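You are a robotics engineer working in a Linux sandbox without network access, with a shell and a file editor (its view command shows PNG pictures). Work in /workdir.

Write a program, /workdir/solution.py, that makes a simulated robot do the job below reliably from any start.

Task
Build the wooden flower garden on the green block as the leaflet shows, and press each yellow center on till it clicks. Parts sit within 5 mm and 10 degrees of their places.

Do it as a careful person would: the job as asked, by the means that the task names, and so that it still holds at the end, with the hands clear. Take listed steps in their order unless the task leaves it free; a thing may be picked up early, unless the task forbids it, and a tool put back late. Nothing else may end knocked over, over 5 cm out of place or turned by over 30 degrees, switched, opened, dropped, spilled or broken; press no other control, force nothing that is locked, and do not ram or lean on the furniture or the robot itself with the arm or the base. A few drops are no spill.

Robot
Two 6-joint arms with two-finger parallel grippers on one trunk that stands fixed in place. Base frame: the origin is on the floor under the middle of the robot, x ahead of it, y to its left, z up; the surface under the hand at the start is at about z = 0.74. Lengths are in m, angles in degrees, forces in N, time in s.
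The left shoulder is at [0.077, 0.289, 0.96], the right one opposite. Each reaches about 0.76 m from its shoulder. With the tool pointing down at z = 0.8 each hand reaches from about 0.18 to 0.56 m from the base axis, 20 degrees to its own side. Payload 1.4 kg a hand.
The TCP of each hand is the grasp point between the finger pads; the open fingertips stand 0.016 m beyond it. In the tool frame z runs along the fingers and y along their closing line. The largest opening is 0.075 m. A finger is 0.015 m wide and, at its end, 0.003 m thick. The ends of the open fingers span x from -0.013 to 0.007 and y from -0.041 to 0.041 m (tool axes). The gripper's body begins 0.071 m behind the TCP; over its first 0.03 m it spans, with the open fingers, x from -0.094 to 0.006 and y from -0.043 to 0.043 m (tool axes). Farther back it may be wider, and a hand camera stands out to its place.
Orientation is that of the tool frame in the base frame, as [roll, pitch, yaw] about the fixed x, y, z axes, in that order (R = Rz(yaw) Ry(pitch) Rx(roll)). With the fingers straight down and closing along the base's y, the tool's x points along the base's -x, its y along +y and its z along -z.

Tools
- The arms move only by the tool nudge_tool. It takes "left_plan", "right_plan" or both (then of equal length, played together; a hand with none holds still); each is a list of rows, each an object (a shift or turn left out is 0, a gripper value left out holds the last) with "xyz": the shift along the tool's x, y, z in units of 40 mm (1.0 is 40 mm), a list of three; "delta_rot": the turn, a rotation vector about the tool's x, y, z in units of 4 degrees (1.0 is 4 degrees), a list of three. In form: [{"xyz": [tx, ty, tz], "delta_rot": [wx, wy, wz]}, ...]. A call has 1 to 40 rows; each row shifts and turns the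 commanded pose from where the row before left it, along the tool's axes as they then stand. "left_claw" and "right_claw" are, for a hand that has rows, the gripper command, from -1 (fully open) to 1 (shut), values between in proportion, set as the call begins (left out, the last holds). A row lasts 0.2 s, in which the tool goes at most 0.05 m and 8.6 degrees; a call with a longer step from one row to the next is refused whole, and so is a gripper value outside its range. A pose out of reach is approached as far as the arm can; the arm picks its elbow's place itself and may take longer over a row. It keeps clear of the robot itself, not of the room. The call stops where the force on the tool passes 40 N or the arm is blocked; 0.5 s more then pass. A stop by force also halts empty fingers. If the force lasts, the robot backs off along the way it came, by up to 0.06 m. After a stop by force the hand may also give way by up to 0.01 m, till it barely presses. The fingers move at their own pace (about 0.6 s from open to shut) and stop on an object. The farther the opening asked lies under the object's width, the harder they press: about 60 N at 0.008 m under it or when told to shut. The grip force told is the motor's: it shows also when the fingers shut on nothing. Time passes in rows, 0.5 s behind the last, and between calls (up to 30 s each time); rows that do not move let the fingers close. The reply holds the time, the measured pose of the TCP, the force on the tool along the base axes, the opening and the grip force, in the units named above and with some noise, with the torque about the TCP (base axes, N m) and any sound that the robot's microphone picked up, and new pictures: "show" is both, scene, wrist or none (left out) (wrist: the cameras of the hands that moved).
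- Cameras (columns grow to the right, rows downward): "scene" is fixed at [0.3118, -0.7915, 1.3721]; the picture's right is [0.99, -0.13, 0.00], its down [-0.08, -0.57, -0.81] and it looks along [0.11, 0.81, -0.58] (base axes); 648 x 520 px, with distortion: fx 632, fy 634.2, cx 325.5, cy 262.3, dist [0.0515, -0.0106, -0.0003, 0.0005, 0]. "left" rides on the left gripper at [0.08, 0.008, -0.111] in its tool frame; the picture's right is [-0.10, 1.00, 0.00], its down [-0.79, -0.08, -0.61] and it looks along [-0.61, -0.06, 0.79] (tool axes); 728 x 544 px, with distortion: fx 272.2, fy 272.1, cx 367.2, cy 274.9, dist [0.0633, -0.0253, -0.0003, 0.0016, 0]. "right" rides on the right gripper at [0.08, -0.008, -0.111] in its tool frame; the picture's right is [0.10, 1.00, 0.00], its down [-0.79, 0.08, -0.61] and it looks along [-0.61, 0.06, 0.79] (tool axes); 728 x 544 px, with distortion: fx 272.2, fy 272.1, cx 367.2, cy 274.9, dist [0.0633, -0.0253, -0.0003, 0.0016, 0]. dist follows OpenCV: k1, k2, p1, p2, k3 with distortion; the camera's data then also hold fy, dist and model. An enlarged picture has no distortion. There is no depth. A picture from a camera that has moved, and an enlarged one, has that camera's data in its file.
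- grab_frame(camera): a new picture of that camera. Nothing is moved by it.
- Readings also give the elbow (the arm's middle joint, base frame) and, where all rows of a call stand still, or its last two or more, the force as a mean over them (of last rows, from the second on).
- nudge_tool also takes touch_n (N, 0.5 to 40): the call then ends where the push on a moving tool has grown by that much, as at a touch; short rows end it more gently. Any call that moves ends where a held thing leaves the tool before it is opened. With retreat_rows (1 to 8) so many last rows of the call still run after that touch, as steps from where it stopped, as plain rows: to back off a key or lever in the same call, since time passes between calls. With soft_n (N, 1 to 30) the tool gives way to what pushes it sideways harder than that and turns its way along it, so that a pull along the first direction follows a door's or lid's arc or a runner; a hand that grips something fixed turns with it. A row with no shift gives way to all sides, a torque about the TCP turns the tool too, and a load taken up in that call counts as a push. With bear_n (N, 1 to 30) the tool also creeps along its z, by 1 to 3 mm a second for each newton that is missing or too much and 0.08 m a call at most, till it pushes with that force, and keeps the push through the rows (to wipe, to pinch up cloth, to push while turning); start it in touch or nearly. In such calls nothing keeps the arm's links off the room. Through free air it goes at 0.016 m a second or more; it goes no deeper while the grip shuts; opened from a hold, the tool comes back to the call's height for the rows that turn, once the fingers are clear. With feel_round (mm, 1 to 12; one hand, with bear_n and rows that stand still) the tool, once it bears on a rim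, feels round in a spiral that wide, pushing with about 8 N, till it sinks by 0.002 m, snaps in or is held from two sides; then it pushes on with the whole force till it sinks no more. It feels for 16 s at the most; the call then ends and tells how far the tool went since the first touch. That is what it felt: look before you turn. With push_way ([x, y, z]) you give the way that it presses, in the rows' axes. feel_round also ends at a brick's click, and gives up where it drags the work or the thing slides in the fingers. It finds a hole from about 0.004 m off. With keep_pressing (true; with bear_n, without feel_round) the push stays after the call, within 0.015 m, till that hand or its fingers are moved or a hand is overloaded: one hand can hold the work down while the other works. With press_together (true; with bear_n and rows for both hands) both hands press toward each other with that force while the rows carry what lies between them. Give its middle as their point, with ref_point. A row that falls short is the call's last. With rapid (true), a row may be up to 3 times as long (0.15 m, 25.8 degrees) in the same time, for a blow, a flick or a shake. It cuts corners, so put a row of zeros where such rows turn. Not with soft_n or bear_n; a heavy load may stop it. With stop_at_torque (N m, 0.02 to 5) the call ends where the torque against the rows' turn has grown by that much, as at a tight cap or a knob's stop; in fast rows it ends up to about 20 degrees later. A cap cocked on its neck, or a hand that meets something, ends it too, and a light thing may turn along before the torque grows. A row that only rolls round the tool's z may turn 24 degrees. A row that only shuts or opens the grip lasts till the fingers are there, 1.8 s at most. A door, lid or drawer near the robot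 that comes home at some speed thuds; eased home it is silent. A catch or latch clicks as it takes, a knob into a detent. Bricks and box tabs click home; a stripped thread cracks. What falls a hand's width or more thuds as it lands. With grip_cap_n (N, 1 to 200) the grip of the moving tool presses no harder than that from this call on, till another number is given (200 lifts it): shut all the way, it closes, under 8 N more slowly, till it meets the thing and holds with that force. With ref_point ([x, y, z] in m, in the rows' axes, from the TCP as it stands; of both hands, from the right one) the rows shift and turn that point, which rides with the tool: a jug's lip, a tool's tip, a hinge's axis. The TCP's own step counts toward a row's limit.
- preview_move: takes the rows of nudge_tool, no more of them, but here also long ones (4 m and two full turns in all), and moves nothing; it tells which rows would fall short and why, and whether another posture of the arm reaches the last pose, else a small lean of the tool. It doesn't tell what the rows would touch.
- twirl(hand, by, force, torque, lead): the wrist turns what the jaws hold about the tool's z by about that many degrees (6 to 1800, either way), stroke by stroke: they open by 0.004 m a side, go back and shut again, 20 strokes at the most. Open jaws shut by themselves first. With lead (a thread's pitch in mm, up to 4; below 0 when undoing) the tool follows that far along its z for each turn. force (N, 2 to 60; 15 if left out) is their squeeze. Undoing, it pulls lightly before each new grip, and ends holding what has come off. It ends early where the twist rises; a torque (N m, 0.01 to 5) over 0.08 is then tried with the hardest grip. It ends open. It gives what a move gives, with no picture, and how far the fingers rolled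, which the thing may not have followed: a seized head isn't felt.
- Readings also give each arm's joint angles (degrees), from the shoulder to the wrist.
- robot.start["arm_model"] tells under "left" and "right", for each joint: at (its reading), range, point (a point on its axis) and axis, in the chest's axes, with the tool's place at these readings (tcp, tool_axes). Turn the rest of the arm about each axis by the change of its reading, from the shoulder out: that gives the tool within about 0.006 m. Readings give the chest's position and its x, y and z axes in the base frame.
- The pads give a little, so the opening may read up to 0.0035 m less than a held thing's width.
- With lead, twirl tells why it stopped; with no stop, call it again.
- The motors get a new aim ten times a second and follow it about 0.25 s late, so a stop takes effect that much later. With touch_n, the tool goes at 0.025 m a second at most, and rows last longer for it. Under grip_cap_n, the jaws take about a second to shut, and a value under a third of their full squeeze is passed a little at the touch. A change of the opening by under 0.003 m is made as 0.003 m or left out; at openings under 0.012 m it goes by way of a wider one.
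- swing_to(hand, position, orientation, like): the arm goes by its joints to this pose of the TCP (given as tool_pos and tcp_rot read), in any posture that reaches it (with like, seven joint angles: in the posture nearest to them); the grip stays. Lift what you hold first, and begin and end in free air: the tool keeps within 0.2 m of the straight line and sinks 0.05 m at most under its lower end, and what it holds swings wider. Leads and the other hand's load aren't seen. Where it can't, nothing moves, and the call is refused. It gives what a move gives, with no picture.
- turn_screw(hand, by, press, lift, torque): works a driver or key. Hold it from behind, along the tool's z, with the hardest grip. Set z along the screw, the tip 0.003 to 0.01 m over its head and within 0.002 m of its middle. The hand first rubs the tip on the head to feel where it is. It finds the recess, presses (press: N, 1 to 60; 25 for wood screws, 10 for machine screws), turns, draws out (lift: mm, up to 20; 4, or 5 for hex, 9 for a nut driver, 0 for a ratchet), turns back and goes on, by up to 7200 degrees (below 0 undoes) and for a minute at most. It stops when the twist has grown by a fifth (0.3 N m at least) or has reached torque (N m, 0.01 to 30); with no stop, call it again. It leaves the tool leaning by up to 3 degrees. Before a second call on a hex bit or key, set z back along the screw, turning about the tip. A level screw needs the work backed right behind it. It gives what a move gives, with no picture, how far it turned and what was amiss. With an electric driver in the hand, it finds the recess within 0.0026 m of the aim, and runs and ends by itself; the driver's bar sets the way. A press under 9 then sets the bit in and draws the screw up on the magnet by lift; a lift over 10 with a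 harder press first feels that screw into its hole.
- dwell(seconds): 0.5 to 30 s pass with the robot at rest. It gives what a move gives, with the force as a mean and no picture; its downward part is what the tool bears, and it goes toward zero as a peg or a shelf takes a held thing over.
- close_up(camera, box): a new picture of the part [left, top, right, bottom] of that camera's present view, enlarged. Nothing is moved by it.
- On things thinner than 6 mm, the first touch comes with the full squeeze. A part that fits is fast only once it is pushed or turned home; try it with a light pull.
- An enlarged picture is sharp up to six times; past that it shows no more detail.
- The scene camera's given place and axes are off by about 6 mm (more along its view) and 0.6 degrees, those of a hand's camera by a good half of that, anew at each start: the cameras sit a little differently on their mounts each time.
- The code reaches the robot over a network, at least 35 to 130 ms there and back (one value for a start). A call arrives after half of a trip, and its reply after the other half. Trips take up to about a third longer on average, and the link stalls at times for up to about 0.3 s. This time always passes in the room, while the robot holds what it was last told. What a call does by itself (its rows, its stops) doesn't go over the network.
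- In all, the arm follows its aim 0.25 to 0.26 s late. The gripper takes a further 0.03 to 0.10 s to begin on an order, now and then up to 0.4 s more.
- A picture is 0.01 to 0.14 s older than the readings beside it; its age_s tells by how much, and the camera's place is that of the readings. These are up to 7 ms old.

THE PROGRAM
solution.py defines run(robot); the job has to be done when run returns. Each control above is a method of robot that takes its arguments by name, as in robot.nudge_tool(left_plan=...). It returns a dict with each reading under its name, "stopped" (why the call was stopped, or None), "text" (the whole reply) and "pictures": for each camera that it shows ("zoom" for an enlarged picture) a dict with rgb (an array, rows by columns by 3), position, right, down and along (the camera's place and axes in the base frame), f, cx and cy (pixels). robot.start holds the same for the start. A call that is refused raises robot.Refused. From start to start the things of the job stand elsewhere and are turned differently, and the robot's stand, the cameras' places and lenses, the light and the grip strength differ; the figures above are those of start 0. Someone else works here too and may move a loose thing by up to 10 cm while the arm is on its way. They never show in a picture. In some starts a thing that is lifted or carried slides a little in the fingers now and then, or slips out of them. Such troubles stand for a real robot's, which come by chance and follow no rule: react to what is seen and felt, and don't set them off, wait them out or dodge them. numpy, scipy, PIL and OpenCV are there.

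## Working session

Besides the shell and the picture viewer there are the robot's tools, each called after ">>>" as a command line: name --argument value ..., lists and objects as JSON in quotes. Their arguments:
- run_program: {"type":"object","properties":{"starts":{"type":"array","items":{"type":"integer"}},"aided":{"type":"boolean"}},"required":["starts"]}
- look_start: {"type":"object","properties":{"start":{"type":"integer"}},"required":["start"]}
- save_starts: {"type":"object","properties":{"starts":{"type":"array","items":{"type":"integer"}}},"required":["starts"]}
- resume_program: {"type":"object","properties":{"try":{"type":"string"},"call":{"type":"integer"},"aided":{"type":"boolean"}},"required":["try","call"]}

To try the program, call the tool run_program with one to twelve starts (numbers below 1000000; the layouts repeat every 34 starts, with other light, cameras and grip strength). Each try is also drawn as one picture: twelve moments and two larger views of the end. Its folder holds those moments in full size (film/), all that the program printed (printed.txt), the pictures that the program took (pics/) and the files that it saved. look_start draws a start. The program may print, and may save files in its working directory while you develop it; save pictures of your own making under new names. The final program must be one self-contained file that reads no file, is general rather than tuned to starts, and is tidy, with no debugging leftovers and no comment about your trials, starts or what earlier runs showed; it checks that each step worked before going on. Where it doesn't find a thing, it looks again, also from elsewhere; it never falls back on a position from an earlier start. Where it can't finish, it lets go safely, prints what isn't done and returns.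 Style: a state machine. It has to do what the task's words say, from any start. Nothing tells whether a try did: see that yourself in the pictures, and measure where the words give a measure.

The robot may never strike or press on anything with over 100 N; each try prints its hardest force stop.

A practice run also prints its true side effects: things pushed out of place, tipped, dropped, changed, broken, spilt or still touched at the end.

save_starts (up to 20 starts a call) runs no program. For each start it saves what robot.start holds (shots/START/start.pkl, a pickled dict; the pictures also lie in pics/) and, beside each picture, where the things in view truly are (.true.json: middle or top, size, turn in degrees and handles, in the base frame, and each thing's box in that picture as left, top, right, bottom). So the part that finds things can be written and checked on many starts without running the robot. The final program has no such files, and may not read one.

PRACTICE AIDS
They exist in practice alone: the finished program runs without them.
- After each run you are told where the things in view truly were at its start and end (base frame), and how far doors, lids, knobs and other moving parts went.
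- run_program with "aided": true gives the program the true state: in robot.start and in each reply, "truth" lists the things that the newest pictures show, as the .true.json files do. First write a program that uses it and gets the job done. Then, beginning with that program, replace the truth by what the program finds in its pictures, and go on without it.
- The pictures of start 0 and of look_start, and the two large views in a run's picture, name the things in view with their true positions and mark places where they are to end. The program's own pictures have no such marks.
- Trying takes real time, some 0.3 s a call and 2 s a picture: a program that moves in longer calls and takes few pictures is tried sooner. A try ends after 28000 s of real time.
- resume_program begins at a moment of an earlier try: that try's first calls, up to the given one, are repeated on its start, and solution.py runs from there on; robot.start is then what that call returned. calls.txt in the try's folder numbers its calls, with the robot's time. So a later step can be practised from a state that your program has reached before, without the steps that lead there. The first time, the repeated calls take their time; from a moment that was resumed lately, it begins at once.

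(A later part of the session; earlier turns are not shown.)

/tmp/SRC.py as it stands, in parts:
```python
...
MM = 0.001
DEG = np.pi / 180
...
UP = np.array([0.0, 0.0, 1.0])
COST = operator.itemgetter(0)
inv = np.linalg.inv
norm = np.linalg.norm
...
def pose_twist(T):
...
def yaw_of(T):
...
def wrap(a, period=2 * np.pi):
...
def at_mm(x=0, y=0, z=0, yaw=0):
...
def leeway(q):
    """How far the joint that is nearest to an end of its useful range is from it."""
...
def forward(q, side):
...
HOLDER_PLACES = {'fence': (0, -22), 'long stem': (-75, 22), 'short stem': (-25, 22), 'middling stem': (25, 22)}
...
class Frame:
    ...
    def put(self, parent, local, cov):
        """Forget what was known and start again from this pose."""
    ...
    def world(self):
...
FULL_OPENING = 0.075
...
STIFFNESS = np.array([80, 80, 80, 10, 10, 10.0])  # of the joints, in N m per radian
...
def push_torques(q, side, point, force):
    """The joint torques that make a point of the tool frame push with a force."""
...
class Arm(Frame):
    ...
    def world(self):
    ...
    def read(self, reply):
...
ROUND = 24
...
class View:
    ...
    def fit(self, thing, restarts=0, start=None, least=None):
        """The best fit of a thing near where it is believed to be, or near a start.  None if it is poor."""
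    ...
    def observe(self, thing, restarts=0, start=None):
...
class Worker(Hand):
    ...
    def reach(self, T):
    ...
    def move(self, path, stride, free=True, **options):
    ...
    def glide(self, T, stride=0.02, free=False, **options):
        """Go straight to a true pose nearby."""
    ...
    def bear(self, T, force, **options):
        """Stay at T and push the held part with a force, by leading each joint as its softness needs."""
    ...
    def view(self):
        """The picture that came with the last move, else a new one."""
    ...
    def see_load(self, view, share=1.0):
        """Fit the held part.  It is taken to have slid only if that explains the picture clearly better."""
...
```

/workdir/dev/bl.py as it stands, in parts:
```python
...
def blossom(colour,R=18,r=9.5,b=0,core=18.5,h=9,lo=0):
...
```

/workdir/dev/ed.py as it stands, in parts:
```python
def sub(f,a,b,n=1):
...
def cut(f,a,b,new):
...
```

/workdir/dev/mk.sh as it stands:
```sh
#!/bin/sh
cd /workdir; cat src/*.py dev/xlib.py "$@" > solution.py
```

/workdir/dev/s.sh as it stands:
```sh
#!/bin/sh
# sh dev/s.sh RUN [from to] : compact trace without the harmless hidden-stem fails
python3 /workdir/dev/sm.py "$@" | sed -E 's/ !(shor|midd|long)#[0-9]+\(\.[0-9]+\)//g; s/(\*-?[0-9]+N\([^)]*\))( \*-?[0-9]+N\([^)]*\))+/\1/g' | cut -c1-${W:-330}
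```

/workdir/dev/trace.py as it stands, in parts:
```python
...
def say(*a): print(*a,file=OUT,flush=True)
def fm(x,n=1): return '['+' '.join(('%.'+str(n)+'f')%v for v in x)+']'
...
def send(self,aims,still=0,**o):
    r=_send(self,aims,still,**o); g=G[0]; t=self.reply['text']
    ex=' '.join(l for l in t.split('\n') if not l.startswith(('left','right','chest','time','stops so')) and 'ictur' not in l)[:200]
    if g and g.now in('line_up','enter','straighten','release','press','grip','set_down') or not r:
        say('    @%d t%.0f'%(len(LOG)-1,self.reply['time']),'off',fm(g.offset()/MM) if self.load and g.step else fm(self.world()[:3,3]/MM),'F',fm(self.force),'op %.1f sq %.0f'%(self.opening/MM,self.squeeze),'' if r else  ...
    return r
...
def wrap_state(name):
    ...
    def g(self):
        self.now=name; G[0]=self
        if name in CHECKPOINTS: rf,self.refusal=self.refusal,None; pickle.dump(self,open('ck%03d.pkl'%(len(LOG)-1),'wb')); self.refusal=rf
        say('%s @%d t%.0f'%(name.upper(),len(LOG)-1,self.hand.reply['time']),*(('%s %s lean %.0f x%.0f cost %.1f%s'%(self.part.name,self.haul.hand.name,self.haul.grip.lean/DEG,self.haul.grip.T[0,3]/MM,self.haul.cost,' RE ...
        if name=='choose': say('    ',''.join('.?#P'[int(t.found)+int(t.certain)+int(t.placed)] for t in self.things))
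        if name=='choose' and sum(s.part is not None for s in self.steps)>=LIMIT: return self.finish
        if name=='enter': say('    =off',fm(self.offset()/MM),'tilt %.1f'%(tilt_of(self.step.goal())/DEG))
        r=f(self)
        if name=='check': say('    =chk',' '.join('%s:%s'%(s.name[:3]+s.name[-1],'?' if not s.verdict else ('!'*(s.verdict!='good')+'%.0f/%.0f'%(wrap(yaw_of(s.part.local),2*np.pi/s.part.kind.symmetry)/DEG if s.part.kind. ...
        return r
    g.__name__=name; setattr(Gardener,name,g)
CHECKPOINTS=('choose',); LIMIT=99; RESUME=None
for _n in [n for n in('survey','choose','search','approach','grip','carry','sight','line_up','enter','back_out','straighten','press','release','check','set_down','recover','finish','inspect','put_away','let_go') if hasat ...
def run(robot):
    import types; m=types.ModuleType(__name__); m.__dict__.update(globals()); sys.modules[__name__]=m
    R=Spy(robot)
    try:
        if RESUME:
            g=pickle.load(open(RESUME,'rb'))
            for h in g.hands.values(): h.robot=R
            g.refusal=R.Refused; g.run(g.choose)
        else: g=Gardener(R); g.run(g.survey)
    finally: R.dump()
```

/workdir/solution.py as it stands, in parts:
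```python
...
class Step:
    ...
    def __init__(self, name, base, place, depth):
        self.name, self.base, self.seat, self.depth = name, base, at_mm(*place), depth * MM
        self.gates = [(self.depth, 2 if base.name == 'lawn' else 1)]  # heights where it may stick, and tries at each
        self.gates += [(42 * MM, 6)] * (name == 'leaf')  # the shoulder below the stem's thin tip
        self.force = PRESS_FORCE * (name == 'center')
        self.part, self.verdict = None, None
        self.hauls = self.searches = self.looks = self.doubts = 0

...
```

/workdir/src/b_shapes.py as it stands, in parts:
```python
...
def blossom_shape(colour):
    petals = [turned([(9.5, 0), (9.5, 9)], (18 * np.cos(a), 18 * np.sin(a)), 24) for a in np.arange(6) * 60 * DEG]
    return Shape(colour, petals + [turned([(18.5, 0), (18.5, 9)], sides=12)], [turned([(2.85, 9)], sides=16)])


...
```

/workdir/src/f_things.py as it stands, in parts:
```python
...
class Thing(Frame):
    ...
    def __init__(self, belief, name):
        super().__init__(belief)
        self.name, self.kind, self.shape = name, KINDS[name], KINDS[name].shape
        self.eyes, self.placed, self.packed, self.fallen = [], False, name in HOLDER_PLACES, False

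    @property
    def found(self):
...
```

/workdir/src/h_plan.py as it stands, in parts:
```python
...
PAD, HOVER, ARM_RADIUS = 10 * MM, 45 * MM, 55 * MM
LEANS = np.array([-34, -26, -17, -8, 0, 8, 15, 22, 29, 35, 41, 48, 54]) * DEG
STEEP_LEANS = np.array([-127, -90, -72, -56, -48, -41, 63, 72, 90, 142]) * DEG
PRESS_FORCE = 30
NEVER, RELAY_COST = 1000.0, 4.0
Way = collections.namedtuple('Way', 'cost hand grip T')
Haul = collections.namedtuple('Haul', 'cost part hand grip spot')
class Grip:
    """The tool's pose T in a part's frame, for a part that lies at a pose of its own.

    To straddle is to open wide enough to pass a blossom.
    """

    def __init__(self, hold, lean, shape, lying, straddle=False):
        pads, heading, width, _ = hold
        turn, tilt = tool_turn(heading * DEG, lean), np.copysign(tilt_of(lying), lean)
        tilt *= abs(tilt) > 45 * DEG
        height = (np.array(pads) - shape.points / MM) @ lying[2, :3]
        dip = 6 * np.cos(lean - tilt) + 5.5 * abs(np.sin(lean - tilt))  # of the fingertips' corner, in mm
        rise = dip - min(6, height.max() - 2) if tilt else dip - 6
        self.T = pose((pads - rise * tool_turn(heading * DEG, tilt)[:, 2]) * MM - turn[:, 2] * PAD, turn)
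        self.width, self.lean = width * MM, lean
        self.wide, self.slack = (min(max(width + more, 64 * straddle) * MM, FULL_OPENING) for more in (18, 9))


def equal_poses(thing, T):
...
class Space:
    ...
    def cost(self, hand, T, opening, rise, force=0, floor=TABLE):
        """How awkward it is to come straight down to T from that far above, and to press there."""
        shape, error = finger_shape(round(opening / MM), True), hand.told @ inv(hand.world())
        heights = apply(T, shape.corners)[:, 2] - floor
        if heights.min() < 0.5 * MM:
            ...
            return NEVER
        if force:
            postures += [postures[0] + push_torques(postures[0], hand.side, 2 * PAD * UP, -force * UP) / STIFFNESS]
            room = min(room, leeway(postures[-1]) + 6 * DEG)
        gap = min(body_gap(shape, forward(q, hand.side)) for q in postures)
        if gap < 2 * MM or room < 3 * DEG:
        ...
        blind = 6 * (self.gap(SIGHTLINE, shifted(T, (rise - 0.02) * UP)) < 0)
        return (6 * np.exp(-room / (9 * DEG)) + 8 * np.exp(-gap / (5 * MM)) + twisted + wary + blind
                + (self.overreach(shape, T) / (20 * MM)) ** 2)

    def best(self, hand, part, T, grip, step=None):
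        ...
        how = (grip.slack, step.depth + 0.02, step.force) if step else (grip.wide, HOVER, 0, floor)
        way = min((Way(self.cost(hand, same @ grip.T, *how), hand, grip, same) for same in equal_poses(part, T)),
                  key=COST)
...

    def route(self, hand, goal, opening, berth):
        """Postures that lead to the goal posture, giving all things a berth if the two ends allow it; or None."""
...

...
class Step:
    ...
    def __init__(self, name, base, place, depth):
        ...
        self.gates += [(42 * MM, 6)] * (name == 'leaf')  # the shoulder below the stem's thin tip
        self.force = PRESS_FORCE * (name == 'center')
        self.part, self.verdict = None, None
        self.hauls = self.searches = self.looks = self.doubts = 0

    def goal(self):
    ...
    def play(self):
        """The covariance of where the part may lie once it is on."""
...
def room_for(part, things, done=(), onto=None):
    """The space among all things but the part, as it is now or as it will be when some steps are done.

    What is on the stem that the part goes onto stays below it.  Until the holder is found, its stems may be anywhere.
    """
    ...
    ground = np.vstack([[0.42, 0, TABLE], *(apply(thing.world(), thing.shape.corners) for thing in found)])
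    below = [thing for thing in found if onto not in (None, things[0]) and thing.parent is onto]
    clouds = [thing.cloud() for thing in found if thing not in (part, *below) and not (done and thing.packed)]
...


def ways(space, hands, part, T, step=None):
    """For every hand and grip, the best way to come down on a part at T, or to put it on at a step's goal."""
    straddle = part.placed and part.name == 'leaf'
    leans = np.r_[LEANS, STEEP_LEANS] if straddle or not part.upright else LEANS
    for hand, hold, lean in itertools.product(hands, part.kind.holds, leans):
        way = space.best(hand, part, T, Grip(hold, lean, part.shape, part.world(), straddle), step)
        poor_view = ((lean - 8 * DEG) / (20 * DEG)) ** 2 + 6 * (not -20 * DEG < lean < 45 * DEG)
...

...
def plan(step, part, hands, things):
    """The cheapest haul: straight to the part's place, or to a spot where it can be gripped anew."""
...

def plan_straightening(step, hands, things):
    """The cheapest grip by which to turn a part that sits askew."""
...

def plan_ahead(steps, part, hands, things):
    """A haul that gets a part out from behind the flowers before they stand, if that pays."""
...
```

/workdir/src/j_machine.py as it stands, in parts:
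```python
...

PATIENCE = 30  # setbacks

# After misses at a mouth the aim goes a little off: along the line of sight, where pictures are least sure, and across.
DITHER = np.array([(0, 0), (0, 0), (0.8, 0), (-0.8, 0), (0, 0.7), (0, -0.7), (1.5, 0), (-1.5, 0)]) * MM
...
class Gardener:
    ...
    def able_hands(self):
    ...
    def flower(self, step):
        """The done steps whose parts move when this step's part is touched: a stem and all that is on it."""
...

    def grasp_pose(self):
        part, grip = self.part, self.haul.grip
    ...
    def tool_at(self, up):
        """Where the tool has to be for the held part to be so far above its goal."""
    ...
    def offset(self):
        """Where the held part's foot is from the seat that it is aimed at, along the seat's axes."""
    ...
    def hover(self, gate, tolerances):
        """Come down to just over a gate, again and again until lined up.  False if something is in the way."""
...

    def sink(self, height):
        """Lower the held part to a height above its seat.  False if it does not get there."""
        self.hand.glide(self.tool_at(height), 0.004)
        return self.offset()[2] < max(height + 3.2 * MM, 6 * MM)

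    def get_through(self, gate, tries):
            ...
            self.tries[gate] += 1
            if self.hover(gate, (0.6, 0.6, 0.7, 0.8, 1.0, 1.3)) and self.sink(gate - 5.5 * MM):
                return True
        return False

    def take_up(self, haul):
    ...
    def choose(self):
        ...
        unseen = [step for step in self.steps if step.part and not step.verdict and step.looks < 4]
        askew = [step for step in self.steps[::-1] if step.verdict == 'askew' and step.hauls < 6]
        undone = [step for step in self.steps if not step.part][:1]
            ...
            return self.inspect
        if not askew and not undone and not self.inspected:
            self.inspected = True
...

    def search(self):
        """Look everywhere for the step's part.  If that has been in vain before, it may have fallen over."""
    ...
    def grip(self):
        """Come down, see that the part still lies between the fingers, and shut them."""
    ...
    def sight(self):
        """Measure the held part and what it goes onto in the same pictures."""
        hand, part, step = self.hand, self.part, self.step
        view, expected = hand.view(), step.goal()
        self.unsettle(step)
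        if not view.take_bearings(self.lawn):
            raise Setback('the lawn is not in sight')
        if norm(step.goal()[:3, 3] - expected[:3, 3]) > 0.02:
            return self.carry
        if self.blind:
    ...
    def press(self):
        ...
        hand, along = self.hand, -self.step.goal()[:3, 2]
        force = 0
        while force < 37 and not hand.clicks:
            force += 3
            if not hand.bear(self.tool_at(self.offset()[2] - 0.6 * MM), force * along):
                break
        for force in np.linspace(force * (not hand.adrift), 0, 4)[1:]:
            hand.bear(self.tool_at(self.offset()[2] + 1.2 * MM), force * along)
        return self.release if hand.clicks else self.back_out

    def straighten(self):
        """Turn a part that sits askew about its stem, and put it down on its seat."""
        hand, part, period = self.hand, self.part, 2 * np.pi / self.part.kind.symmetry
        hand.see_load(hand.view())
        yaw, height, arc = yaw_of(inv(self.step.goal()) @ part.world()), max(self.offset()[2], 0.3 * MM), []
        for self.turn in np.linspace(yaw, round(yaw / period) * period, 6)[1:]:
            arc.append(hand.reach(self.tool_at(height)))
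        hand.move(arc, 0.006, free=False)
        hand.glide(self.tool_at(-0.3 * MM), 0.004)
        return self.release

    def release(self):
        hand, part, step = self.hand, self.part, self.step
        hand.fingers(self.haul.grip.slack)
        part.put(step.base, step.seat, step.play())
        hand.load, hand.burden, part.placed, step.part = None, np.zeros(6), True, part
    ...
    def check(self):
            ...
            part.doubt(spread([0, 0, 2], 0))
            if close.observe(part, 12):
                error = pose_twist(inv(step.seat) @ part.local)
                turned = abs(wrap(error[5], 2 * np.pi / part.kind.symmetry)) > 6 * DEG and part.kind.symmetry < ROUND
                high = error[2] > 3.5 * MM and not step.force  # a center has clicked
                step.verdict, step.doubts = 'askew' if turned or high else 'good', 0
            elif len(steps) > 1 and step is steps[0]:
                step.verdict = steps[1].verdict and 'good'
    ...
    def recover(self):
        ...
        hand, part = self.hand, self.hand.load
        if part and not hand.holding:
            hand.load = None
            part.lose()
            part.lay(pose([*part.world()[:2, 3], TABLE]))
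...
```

```bash
cd /workdir && export OMP_NUM_THREADS=1; cat > /tmp/e.py <<'E'
from dev.ed import *
sub(B,"turned([(9.5, 0), (9.5, 9)], (18","turned([(9.63, 0), (9.63, 9)], (18")
sub(H,'''    """The tool's pose T in a part's frame, for a part that lies at a pose of its own.

    To straddle is to open wide enough to pass a blossom.
    """

    def __init__(self, hold, lean, shape, lying, straddle=False):''','''    """The tool's pose T in a part's frame, for a part that lies at a pose of its own."""

    def __init__(self, hold, lean, shape, lying):''')
sub(H,"(min(max(width + more, 64 * straddle) * MM, FULL_OPENING) for more in (18, 9))","(min((width + more) * MM, FULL_OPENING) for more in (18, 9))")
sub(H,'''    straddle = part.placed and part.name == 'leaf'
    leans = np.r_[LEANS, STEEP_LEANS] if straddle or not part.upright else LEANS
''','''    leans = LEANS if part.upright else np.r_[LEANS, STEEP_LEANS]
''')
sub(H,"part.world(), straddle), step)","part.world()), step)")
sub(H,'''        if force:
            postures += [postures[0] + push_torques(postures[0], hand.side, 2 * PAD * UP, -force * UP) / STIFFNESS]
            room = min(room, leeway(postures[-1]) + 6 * DEG)
''','''        strain = 0
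        if force:  # the command has to lead the hand; if by too much, the arm counts as blocked
            postures += [postures[0] + push_torques(postures[0], hand.side, 2 * PAD * UP, -force * UP) / STIFFNESS]
            room = min(room, leeway(postures[-1]) + 6 * DEG)
            lead = pose_twist(inv(forward(postures[0], hand.side)) @ forward(postures[-1], hand.side))
            strain = (max(norm(lead[3:]) - 22 * DEG, 0) / (4 * DEG)) ** 2
''')
sub(H,"+ twisted + wary + blind\n","+ twisted + wary + blind + strain\n")
cut(H,"        way = min((Way(self.cost(hand, same @ grip.T, *how)","    def route(",'''
        def cost(same):
            if not part.placed:
                return self.cost(hand, same @ grip.T, *how)
            turned = (same @ at_mm(yaw=part.spin * share) @ grip.T for share in (0.5, 1))
            return self.cost(hand, same @ grip.T, *how) + sum(self.cost(hand, tool, grip.slack, HOVER) for tool in turned)

        return min((Way(cost(same), hand, grip, same) for same in equal_poses(part, T)), key=COST)

''')
cut(H,"def plan_straightening(","def plan_ahead(",'''def plan_straightening(part, hands, things):
    """The cheapest grip by which to turn a part that is on."""
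    way = min(ways(room_for(part, things), hands, part, part.world()), key=COST)
    return Haul(way.cost, part, way.hand, way.grip, None)


''')
sub(H,"        self.force = PRESS_FORCE * (name == 'center')\n","        self.force = PRESS_FORCE * (name == 'center')\n        self.gentle = base.name != 'lawn' and name != 'leaf'  # a miss shakes what is on the stem\n")
sub(H,"self.hauls = self.searches = self.looks = self.doubts = 0","self.hauls = self.fixes = self.searches = self.looks = self.doubts = 0")
sub(F,"        self.eyes, self.placed, self.packed, self.fallen = [], False, name in HOLDER_PLACES, False\n","        self.eyes, self.placed, self.packed, self.fallen = [], False, name in HOLDER_PLACES, False\n        self.spin = 0.0  # the turn that it needs once it is on\n")
sub(J,'''    def grasp_pose(self):''','''    def refind(self, view, step):
        """Observe a part that may have spun far round on its stem."""
        def merit(yaw):
            step.part.put(step.base, step.seat @ at_mm(yaw=yaw), step.play())
            return view.merit(step.part, view.fit(step.part, 3))

        merit(max(yaw_of(step.part.local) + np.arange(0, 360 // step.part.kind.symmetry, 20) * DEG, key=merit))
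        return view.observe(step.part, 12)

    def handle(self, step):
        """The step by whose part an askew part is turned, or None for now.

        A leaf under a blossom is out of reach, but turns with its stem when the center is turned.
        """
        top = self.flower(step)[-1]
        if step.name != 'leaf' or top is step:
            return step
        return top if top.name == 'center' else None

    def grasp_pose(self):''')
sub(J,'''    def sink(self, height):
        """Lower the held part to a height above its seat.  False if it does not get there."""
        self.hand.glide(self.tool_at(height), 0.004)
        return self.offset()[2] < max(height + 3.2 * MM, 6 * MM)
''','''    def sink(self, height, slack=3.2 * MM):
        """Lower the held part to a height above its seat.  False if it does not get there."""
        self.hand.glide(self.tool_at(height), 0.004)
        return self.offset()[2] < max(height + slack, 6 * MM)
''')
sub(J,'''            if self.hover(gate, (0.6, 0.6, 0.7, 0.8, 1.0, 1.3)) and self.sink(gate - 5.5 * MM):
                return True
''','''            if (self.hover(gate, (0.55, 0.55, 0.65, 0.8, 1.0, 1.3))
                    and (not self.step.gentle or self.sink(gate - 2.7 * MM, 1.9 * MM)) and self.sink(gate - 5.5 * MM)):
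                return True
''')
sub(J,"[step for step in self.steps[::-1] if step.verdict == 'askew' and step.hauls < 6]","[step for step in self.steps if step.verdict == 'askew' and step.fixes < 5 and self.handle(step)]")
cut(J,"        if not askew and not undone and not self.inspected:","    def search(self):",'''        if askew:
            askew[0].fixes, self.step = askew[0].fixes + 1, self.handle(askew[0])
            self.step.part.spin = np.clip(askew[0].part.spin, -45 * DEG, 45 * DEG)
            haul = plan_straightening(self.step.part, self.able_hands(), self.things)
            return self.take_up(haul) if haul.cost < NEVER else self.choose
        if not undone and not self.inspected:
            self.inspected = True
            for step in self.steps:
                step.verdict, step.looks = None, 0
            return self.choose
        if not undone or undone[0].hauls >= 9 or undone[0].searches >= 3:
            return self.finish
        self.step = step = undone[0]
        step.hauls += 1
        hauls = [plan(step, thing, self.able_hands(), self.things) for thing in self.things
                 if thing.name == step.name and thing.found and not thing.placed]
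        return self.take_up(min(hauls, key=COST)) if hauls and min(hauls, key=COST).cost < NEVER else self.search

''')
cut(J,"        force = 0\n        while force < 37","    def release(self):",'''        force = 0
        while force < 37 and not hand.clicks:
            force += 3
            if not hand.bear(self.tool_at(self.offset()[2] - 0.6 * MM), force * along):
                break
            self.aside = self.aside - 0.6 * (self.offset() + self.aside) * [1, 1, 0]  # against drifting sideways
        for force in np.linspace(force * (not hand.adrift), 0, 4)[1:]:
            self.aside = self.aside * 0.4 * (not hand.adrift)
            hand.bear(self.tool_at(self.offset()[2] + 1.2 * MM), force * along)
        return self.release if hand.clicks else self.back_out

    def straighten(self):
        """Turn a part that is on about its stem, and put it down on its seat."""
        hand, part, period = self.hand, self.part, 2 * np.pi / self.part.kind.symmetry
        hand.see_load(hand.view())
        yaw, height, arc = yaw_of(inv(self.step.goal()) @ part.world()), self.offset()[2], []
        last = yaw + part.spin if part.kind.symmetry == ROUND else round(yaw / period) * period
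        for self.turn in np.linspace(yaw, last, 6)[1:]:
            arc.append(hand.reach(self.tool_at(height)))
        hand.move(arc, 0.006, free=False)
        hand.glide(self.tool_at(-0.3 * MM), 0.004)
        return self.release

''')
sub(J,'''            if close.observe(part, 12):
                error = pose_twist(inv(step.seat) @ part.local)
                turned = abs(wrap(error[5], 2 * np.pi / part.kind.symmetry)) > 6 * DEG and part.kind.symmetry < ROUND
                high = error[2] > 3.5 * MM and not step.force  # a center has clicked
                step.verdict, step.doubts = 'askew' if turned or high else 'good', 0
''','''            spins = step.base is not self.lawn and part.kind.symmetry < ROUND
            if close.observe(part, 12) or spins and self.refind(close, step):
                error = inv(step.seat) @ part.local
                part.spin = -wrap(yaw_of(error), 2 * np.pi / part.kind.symmetry) * spins
                high = error[2, 3] > 3.5 * MM and not step.force  # a center has clicked
                step.verdict, step.doubts = 'askew' if abs(part.spin) > 6 * DEG or high else 'good', 0
''')
E
PYTHONPATH=/workdir python3 /tmp/e.py; sed -n '/def best/,/def route/p' src/h_plan.py; sed -n '/def choose/,/def search/p' src/j_machine.py; cat dev/ed.py
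```

```text
    def best(self, hand, part, T, grip, step=None):
        """The handiest way among a part's poses that look the same as T: on the table, or at a step's goal."""
        floor = TABLE if part.packed or part.placed else apply(T, part.shape.points)[:, 2].min()
        how = (grip.slack, step.depth + 0.02, step.force) if step else (grip.wide, HOVER, 0, floor)

        def cost(same):
            if not part.placed:
                return self.cost(hand, same @ grip.T, *how)
            turned = (same @ at_mm(yaw=part.spin * share) @ grip.T for share in (0.5, 1))
            return self.cost(hand, same @ grip.T, *how) + sum(self.cost(hand, tool, grip.slack, HOVER) for tool in turned)

        return min((Way(cost(same), hand, grip, same) for same in equal_poses(part, T)), key=COST)

    def route(self, hand, goal, opening, berth):
    def choose(self):
        """See to the parts that are on, then take up the next step with the part and grip that suit it best."""
        unseen = [step for step in self.steps if step.part and not step.verdict and step.looks < 4]
        askew = [step for step in self.steps if step.verdict == 'askew' and step.fixes < 5 and self.handle(step)]
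        undone = [step for step in self.steps if not step.part][:1]
        if self.setbacks >= PATIENCE:
            return self.finish
        if self.in_the_way:
            return self.prepare
        if unseen:
            self.step = unseen[-1]
            return self.inspect
        if askew:
            askew[0].fixes, self.step = askew[0].fixes + 1, self.handle(askew[0])
            self.step.part.spin = np.clip(askew[0].part.spin, -45 * DEG, 45 * DEG)
            haul = plan_straightening(self.step.part, self.able_hands(), self.things)
            return self.take_up(haul) if haul.cost < NEVER else self.choose
        if not undone and not self.inspected:
            self.inspected = True
            for step in self.steps:
                step.verdict, step.looks = None, 0
            return self.choose
        if not undone or undone[0].hauls >= 9 or undone[0].searches >= 3:
            return self.finish
        self.step = step = undone[0]
        step.hauls += 1
        hauls = [plan(step, thing, self.able_hands(), self.things) for thing in self.things
                 if thing.name == step.name and thing.found and not thing.placed]
        return self.take_up(min(hauls, key=COST)) if hauls and min(hauls, key=COST).cost < NEVER else self.search

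    def search(self):
def sub(f,a,b,n=1):
    s=open(f).read(); assert s.count(a)>=1,(f,a); open(f,'w').write(s.replace(a,b) if n==0 else s.replace(a,b,n))
def cut(f,a,b,new):
    s=open(f).read(); i=s.index(a); j=s.index(b,i) if b else len(s); open(f,'w').write(s[:i]+new+s[j:])
A,B,C,D,E,F,G,H,I,J=['/workdir/src/'+n+'.py' for n in 'a_geometry b_shapes c_vision d_belief e_arm f_things g_sight h_plan i_crew j_machine'.split()]
```

```bash
cd /workdir && export OMP_NUM_THREADS=1; cat > /tmp/e.py <<'E'
from dev.ed import *
sub(H,"    below = [thing for thing in found if onto not in","    onto = part.parent if part and part.placed else onto\n    below = [thing for thing in found if onto not in")
sub(H,"What is on the stem that the part goes onto stays below it.","What is on the stem that the part is on or goes onto is no hindrance.")
sub(J,'''        yaw, height, arc = yaw_of(inv(self.step.goal()) @ part.world()), self.offset()[2], []
''','''        yaw, arc = yaw_of(inv(self.step.goal()) @ part.world()), []
        free = self.step is self.flower(self.step)[-1] and not self.step.force  # then it need not drag its stem round
        height = self.offset()[2] + (1.5 * MM if free else COVERED * (not self.step.force))
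''')
sub(J,"PATIENCE = 30  # setbacks\n","PATIENCE = 30  # setbacks\nCOVERED = -1.5 * MM\n")
sub(J,'''        if part and not hand.holding:
            hand.load = None
''','''        if part and part.placed:
            return self.release
        if part and not hand.holding:
            hand.load = None
''')
s=open('/workdir/dev/trace.py').read()
s=s.replace("            g.refusal=R.Refused; g.run(g.choose)","""            for t in g.things: t.__dict__.setdefault('spin',0.0)
            for st in g.steps: st.__dict__.setdefault('fixes',0); st.gentle=st.base.name!='lawn' and st.name!='leaf'
            g.__dict__.setdefault('tries',collections.Counter())
            PATCH(g); g.refusal=R.Refused; g.run(g.choose)""").replace("RESUME=None","RESUME=None; PATCH=lambda g:None")
s=s.replace("say('    =off',fm(self.offset()/MM)","say('    =off',fm((self.offset()+self.aside)/MM)").replace("fm(g.offset()/MM) if self.load","fm((g.offset()+g.aside)/MM) if self.load")
open('/workdir/dev/trace.py','w').write(s)
E
PYTHONPATH=/workdir python3 /tmp/e.py; ls runs/024_start17/ck* | tail -3;  ls runs/024_start18/ck* | tail -3; ls runs/024_start16/ck* | tail -3; tail -3 runs/024_start17/calls.txt | cut -c1-150
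cat > dev/opt.py <<'E'
RESUME='/workdir/runs/024_start17/ck453.pkl'
def PATCH(g):
    for s in g.steps:
        if s.verdict!='good': s.verdict=None; s.looks=0
E
sh dev/mk.sh dev/trace.py dev/opt.py
```

```text
runs/024_start17/ck449.pkl
runs/024_start17/ck451.pkl
runs/024_start17/ck453.pkl
runs/024_start18/ck925.pkl
runs/024_start18/ck927.pkl
runs/024_start18/ck929.pkl
runs/024_start16/ck527.pkl
runs/024_start16/ck529.pkl
runs/024_start16/ck531.pkl
452 767.4 s nudge_tool
453 767.9 s close_up
454 773.3 s nudge_tool
```

>>> resume_program --try "024_start17" --call 453 --aided true

```text
start 17: the program ran to its end; ended at 910 s after 76 calls; force stops 0; side effects: none; picture: runs/025_start17/film.png
truly, at the start (base frame, m): lawn block middle [0.338, -0.1, 0.753], turned -89.0 degrees; short stem middle [0.483, -0.368, 0.797], turned -172.0 degrees; leaf pair middle [0.463, -0.082, 0.744], turned -154.0 degrees; pink blossom middle [0.445, 0.016, 0.744], turned 90.0 degrees; long stem middle [0.532, -0.361, 0.83], turned -172.0 degrees; leaf pair middle [0.35, 0.22, 0.744], turned 93.0 degrees; purple blossom middle [0.504, 0.248, 0.744], turned 8.0 degrees; middling stem middle [0.433, -0.375, 0.812], turned -172.0 degrees; leaf pair middle [0.459, -0.168, 0.744], turned -177.0 degrees; red blossom middle [0.553, -0.157, 0.744], turned 68.0 degrees; picket fence middle [0.452, -0.328, 0.776], turned -172.0 degrees; wooden toadstool middle [0.458, -0.257, 0.766], turned -58.0 degrees; flower center middle [0.419, 0.07, 0.748], turned 168.0 degrees; flower center middle [0.533, 0.143, 0.748], turned -79.0 degrees; flower center middle [0.441, 0.157, 0.748], turned 58.0 degrees; stem block middle [0.455, -0.35, 0.752], turned -172.0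 degrees
truly, at the end (base frame, m): lawn block middle [0.338, -0.1, 0.753], turned -89.0 degrees; short stem middle [0.365, -0.025, 0.799], turned 178.0 degrees; leaf pair middle [0.366, -0.099, 0.86], turned 91.0 degrees; pink blossom middle [0.365, -0.025, 0.837], turned 151.0 degrees; long stem middle [0.366, -0.099, 0.832], turned -136.0 degrees; leaf pair middle [0.365, -0.025, 0.795], turned 96.0 degrees; purple blossom middle [0.366, -0.099, 0.902], turned -29.0 degrees; middling stem middle [0.367, -0.175, 0.814], turned -149.0 degrees; leaf pair middle [0.367, -0.175, 0.825], turned 92.0 degrees; red blossom middle [0.367, -0.175, 0.867], turned 32.0 degrees; picket fence middle [0.302, -0.065, 0.778], turned -89.0 degrees; wooden toadstool middle [0.308, -0.176, 0.774], turned -31.0 degrees; flower center middle [0.365, -0.025, 0.851], turned 170.0 degrees; flower center middle [0.367, -0.175, 0.881], turned -131.0 degrees; flower center middle [0.366, -0.099, 0.916], turned 76.0 degrees; worn pad middle [0.3, 0.345, 0.744], turned 180.0 degrees
```

```bash
cd /workdir && export OMP_NUM_THREADS=1; W=400 sh dev/s.sh 025_start17; python3 dev/yw.py 025_start17 short 1 76
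```

```text
 I@0 {0/-0 !30/-1 -0/-0 0/1}
@2 center L 35 x-6 c2.4: <STRAIGHTEN @9> {1/0 1/0 !-30/1 0/1}
@15 pink blossom L 35 c0.9: <STRAIGHTEN @21> {0/0 !12/-0 0/0 0/1}
@27 center L 35 x-6 c2.3: <STRAIGHTEN @33> {0/0 0/-0 !-11/0 0/1}
@39 pink blossom L 41 c0.7: <STRAIGHTEN @45> {0/0 !7/0 0/0 0/1}
@51 center L 41 x-7 c2.3: <STRAIGHTEN @57> {0/0 -0/-0 !-7/0 0/1}
@63 pink blossom L 41 c0.6: <STRAIGHTEN @69> {0/0 5/-0 1/0 0/1} <FINISH @75 t905>
1 INSPECT yaw -156 t0 z799 pink -1 t0 z837 leaf 30 t0 z795 flow -16 t0 z851
9 GRIP yaw -156 t1 z799 pink 0 t0 z837 leaf 30 t1 z795 flow -15 t1 z851
11 STRAIGHTEN yaw 174 t1 z799 pink -30 t0 z837 leaf 0 t1 z795 flow 15 t1 z851
23 STRAIGHTEN yaw -174 t1 z799 pink 0 t1 z837 leaf 12 t1 z795 flow 26 t1 z851
24 STRAIGHTEN yaw -175 t1 z800 pink 0 t1 z838 leaf 11 t1 z796 flow 26 t1 z851
33 GRIP yaw -175 t1 z799 pink 0 t1 z837 leaf 12 t1 z795 flow 26 t1 z851
35 STRAIGHTEN yaw 174 t1 z800 pink -11 t1 z838 leaf 0 t1 z796 flow 14 t1 z851
36 STRAIGHTEN yaw 174 t1 z799 pink -12 t1 z837 leaf 0 t1 z795 flow 14 t1 z851
45 GRIP yaw 174 t1 z799 pink -11 t0 z837 leaf 0 t1 z795 flow 14 t1 z851
47 STRAIGHTEN yaw -179 t1 z799 pink 0 t0 z837 leaf 7 t1 z795 flow 21 t1 z851
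59 STRAIGHTEN yaw 174 t0 z800 pink -7 t0 z838 leaf 0 t0 z796 flow 14 t0 z851
71 STRAIGHTEN yaw 178 t1 z799 pink 0 t0 z837 leaf 5 t1 z795 flow 19 t1 z851
```

```bash
cd /workdir && export OMP_NUM_THREADS=1; cat > /tmp/e.py <<'E'
from dev.ed import *
cut(J,"    def handle(self, step):","    def grasp_pose(self):",'''    def remedy(self, step):
        """The step by whose part an askew part is righted and the turn that this takes, or None for now.

        A leaf under a blossom is out of reach.  So the blossom is turned to match it, and then both ride round
        with the stem when the center is turned.  Under its center, a blossom drags the stem along half the way.
        """
        flower = self.flower(step)
        if len(flower) < 3 or step is flower[0]:
            return step, -step.twist
        leaf, blossom, capped = *flower[1:3], len(flower) > 3
        twist = leaf.twist * (leaf.verdict == 'askew' or capped)
        apart = wrap(twist - blossom.twist, 60 * DEG)
        if abs(apart) > 5 * DEG or step is blossom and not twist:
            return blossom, apart * (1 + capped)
        return (flower[3], apart / 2 - twist) if capped else None

''')
sub(J,"and self.handle(step)]","and self.remedy(step)]")
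sub(J,'''            askew[0].fixes, self.step = askew[0].fixes + 1, self.handle(askew[0])
            self.step.part.spin = np.clip(askew[0].part.spin, -45 * DEG, 45 * DEG)
''','''            askew[0].fixes += 1
            self.step, spin = self.remedy(askew[0])
            self.step.part.spin = np.clip(spin, -50 * DEG, 50 * DEG)
''')
sub(J,"step.fixes < 5","step.fixes < 7")
sub(J,"COVERED = -1.5 * MM\n","")
cut(J,"        hand, part, period = self.hand, self.part, 2 * np.pi","        hand.move(arc",'''        hand, part, step = self.hand, self.part, self.step
        hand.see_load(hand.view())
        free = step is self.flower(step)[-1] and not step.force  # then it is lifted, to leave its stem at rest
        yaw, height, arc = yaw_of(inv(step.goal()) @ part.world()), self.offset()[2] + 1.5 * MM * free, []
        for self.turn in np.linspace(yaw, yaw + part.spin, 6):
            arc.append(hand.reach(self.tool_at(height)))
''')
sub(J,"part.spin = -wrap(yaw_of(error), 2 * np.pi / part.kind.symmetry) * spins","step.twist = wrap(yaw_of(error), 2 * np.pi / part.kind.symmetry) * spins")
sub(J,"abs(part.spin) > 6 * DEG","abs(step.twist) > 6 * DEG")
sub(H,"        self.part, self.verdict = None, None\n","        self.part, self.verdict, self.twist = None, None, 0.0\n")
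sub(F,"# the turn that it needs once it is on","# the turn that it is to be given on its stem")
s=open('/workdir/dev/trace.py').read()
s=s.replace("st.__dict__.setdefault('fixes',0);","st.__dict__.setdefault('fixes',0); st.__dict__.setdefault('twist',0.);")
open('/workdir/dev/trace.py','w').write(s)
E
PYTHONPATH=/workdir python3 /tmp/e.py; sed -i 's/024_start17\/ck453/024_start18\/ck929/' dev/opt.py; sh dev/mk.sh dev/trace.py dev/opt.py; python3 -m py_compile solution.py; sed -n '/def straighten/,/def inspect/p' src/j_machine.py
```

```text
    def straighten(self):
        """Turn a part that is on about its stem, and put it down on its seat."""
        hand, part, step = self.hand, self.part, self.step
        hand.see_load(hand.view())
        free = step is self.flower(step)[-1] and not step.force  # then it is lifted, to leave its stem at rest
        yaw, height, arc = yaw_of(inv(step.goal()) @ part.world()), self.offset()[2] + 1.5 * MM * free, []
        for self.turn in np.linspace(yaw, yaw + part.spin, 6):
            arc.append(hand.reach(self.tool_at(height)))
        hand.move(arc, 0.006, free=False)
        hand.glide(self.tool_at(-0.3 * MM), 0.004)
        return self.release

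    def release(self):
        hand, part, step = self.hand, self.part, self.step
        hand.fingers(self.haul.grip.slack)
        part.put(step.base, step.seat, step.play())
        hand.load, hand.burden, part.placed, step.part = None, np.zeros(6), True, part
        for other in self.flower(step):
            other.verdict, other.looks, other.doubts = None, 0, 0
        hand.lift(max(step.depth + 0.015, HOVER), show='wrist')
        return self.check

    def inspect(self):
```

>>> resume_program --try "024_start18" --call 929 --aided true

```text
start 18: the program ran to its end; ended at 1519 s after 41 calls; force stops 0; side effects: none; picture: runs/026_start18/film.png
truly, at the start (base frame, m): lawn block middle [0.463, -0.16, 0.753], turned -99.0 degrees; short stem middle [0.404, -0.386, 0.797], turned 174.0 degrees; leaf pair middle [0.531, 0.074, 0.744], turned 127.0 degrees; pink blossom middle [0.596, 0.162, 0.744], turned -52.0 degrees; long stem middle [0.454, -0.391, 0.83], turned 174.0 degrees; leaf pair middle [0.474, 0.126, 0.744], turned -79.0 degrees; purple blossom middle [0.452, 0.018, 0.744], turned -142.0 degrees; middling stem middle [0.354, -0.382, 0.812], turned 174.0 degrees; leaf pair middle [0.41, -0.465, 0.744], turned -29.0 degrees; red blossom middle [0.591, -0.142, 0.744], turned 112.0 degrees; picket fence middle [0.383, -0.34, 0.776], turned 174.0 degrees; wooden toadstool middle [0.577, -0.311, 0.766], turned 171.0 degrees; flower center middle [0.311, 0.104, 0.748], turned 22.0 degrees; flower center middle [0.336, -0.141, 0.748], turned -56.0 degrees; flower center middle [0.656, -0.198, 0.748], turned 173.0 degrees; stem block middle [0.381, -0.362, 0.752], turned 174.0 degrees
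truly, at the end (base frame, m): lawn block middle [0.462, -0.16, 0.753], turned -99.0 degrees; short stem middle [0.502, -0.09, 0.799], turned -154.0 degrees; leaf pair middle [0.485, -0.167, 0.86], turned -99.0 degrees; pink blossom middle [0.501, -0.091, 0.837], turned -99.0 degrees; long stem middle [0.486, -0.167, 0.832], turned -144.0 degrees; leaf pair middle [0.481, -0.236, 0.825], turned -102.0 degrees; purple blossom middle [0.484, -0.169, 0.902], turned -157.0 degrees; middling stem middle [0.48, -0.237, 0.815], turned -176.0 degrees; leaf pair middle [0.501, -0.09, 0.795], turned -75.0 degrees; red blossom middle [0.483, -0.234, 0.867], turned 138.0 degrees; picket fence middle [0.433, -0.12, 0.778], turned -99.0 degrees; wooden toadstool middle [0.42, -0.23, 0.774], turned 139.0 degrees; flower center middle [0.502, -0.09, 0.851], turned -72.0 degrees; flower center middle [0.484, -0.234, 0.881], turned -48.0 degrees; flower center middle [0.483, -0.169, 0.916], turned 117.0 degrees; new pad middle [0.37, 0.39, 0.744], turned 180.0 degrees
not done: leaf None
```

```bash
cd /workdir && export OMP_NUM_THREADS=1; W=600 sh dev/s.sh 026_start18; python3 dev/yw.py 026_start18 long 1 41; grep -n "FAIL leaf" runs/026_start18/trace.txt | tail -12 | cut -c1-160
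```

```text
 I@0 !leaf#2(.01) {3/1 !45/0 -0/1 0/2} I@2 I@2 I@2 I@2
@2 purple blossom R 35 c0.6: <STRAIGHTEN @9> {3/0 !41/0 !30/1 1/1}
@15 purple blossom R 35 c0.6: <STRAIGHTEN @21> {3/0 !56/0 !-9/1 1/1}
@27 center R 41 x-7 c2.6: <STRAIGHTEN @33> !leaf#40(.11) {3/0 -1/0 1/1 0/1} <FINISH @40 t1511>
1 INSPECT yaw -108 t3 z832 leaf 46 t3 z860 purp 1 t3 z902 flow 12 t3 z916
11 STRAIGHTEN yaw -112 t3 z832 leaf 42 t3 z860 purp -29 t4 z902 flow 8 t3 z916
13 RELEASE yaw -111 t3 z832 leaf 42 t3 z860 purp -29 t3 z902 flow 9 t3 z916
23 STRAIGHTEN yaw -96 t3 z832 leaf 57 t3 z861 purp -8 t3 z903 flow 24 t3 z916
24 STRAIGHTEN yaw -96 t2 z832 leaf 57 t2 z860 purp -7 t4 z902 flow 24 t3 z916
33 GRIP yaw -94 t3 z832 leaf 50 t3 z860 purp -8 t3 z902 flow 26 t3 z916
35 STRAIGHTEN yaw -134 t3 z832 leaf 10 t3 z861 purp 12 t3 z903 flow -14 t3 z916
36 STRAIGHTEN yaw -144 t3 z833 leaf 0 t3 z861 purp 3 t3 z903 flow -24 t3 z916
37 STRAIGHTEN yaw -144 t3 z832 leaf 0 t3 z860 purp 2 t3 z902 flow -24 t3 z916
15:    #2 FAIL leaf f1310 sup 0.10 n13 d[-0.0 0.0 0.0 -0.0 -0.0 0.0] s[0.37 0.40 0.38 1.02 1.01 11.89]
20:    #2 FAIL leaf f1310 sup 0.32 n31 d[-0.0 0.0 0.0 -0.0 -0.0 -10.6] s[0.39 0.37 0.38 1.01 0.99 2.59]
21:    #2 FAIL leaf f1310 sup 0.15 n11 d[-0.0 0.0 -0.0 0.0 -0.0 -0.0] s[0.40 0.37 0.38 1.01 1.02 12.00]
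22:    #2 FAIL leaf f1310 sup 0.00 n0 d[-0.0 0.0 -0.0 -0.0 -0.0 -0.1] s[0.39 0.38 0.38 1.02 1.02 11.92]
133:    #39 FAIL leaf f272 sup 0.07 n2 d[0.0 0.1 0.0 -0.0 0.0 -0.1] s[3.71 3.36 0.38 2.02 2.17 11.18]
139:    #40 FAIL leaf f878 sup 0.11 n11 d[0.0 0.0 0.0 -0.0 -0.0 0.0] s[0.38 0.38 2.02 1.02 1.02 11.43]
140:    #40 FAIL leaf f878 sup 0.11 n11 d[0.0 0.0 0.0 -0.0 -0.0 0.0] s[0.38 0.38 0.37 1.02 1.02 11.34]
141:    #40 FAIL leaf f878 sup 0.03 n2 d[0.0 0.0 0.0 0.0 -0.0 -0.0] s[0.40 0.36 0.38 1.02 1.02 12.00]
142:    #40 FAIL leaf f878 sup 0.15 n14 d[-0.0 -0.0 -0.0 0.0 -0.0 -0.0] s[0.41 0.34 0.38 1.01 1.02 11.83]
143:    #40 FAIL leaf f878 sup 0.21 n17 d[0.0 0.0 -0.0 -0.0 0.0 0.0] s[0.41 0.35 0.38 1.01 1.02 11.51]
144:    #40 FAIL leaf f878 sup 0.20 n18 d[-0.0 -0.0 0.0 0.0 0.0 0.6] s[0.39 0.37 0.37 1.01 1.02 8.15]
148:    #40 FAIL leaf f878 sup 0.12 n14 d[-0.0 -0.0 0.0 0.0 0.0 0.0] s[0.36 0.40 0.38 1.02 1.01 11.85]
```

```bash
cd /workdir; cat dev/opt.py; wc -l src/*.py; cat dev/mk.sh; ls runs | tail -8
```

```text
RESUME='/workdir/runs/024_start18/ck929.pkl'
def PATCH(g):
    for s in g.steps:
        if s.verdict!='good': s.verdict=None; s.looks=0
   164 src/a_geometry.py
   161 src/b_shapes.py
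   243 src/c_vision.py
    59 src/d_belief.py
   141 src/e_arm.py
   137 src/f_things.py
   211 src/g_sight.py
   341 src/h_plan.py
   129 src/i_crew.py
   516 src/j_machine.py
  2102 total
#!/bin/sh
cd /workdir; cat src/*.py dev/xlib.py "$@" > solution.py
024_start18
025_start17
026_start18
mock0
mock1
mock18
mock2
mock4
```

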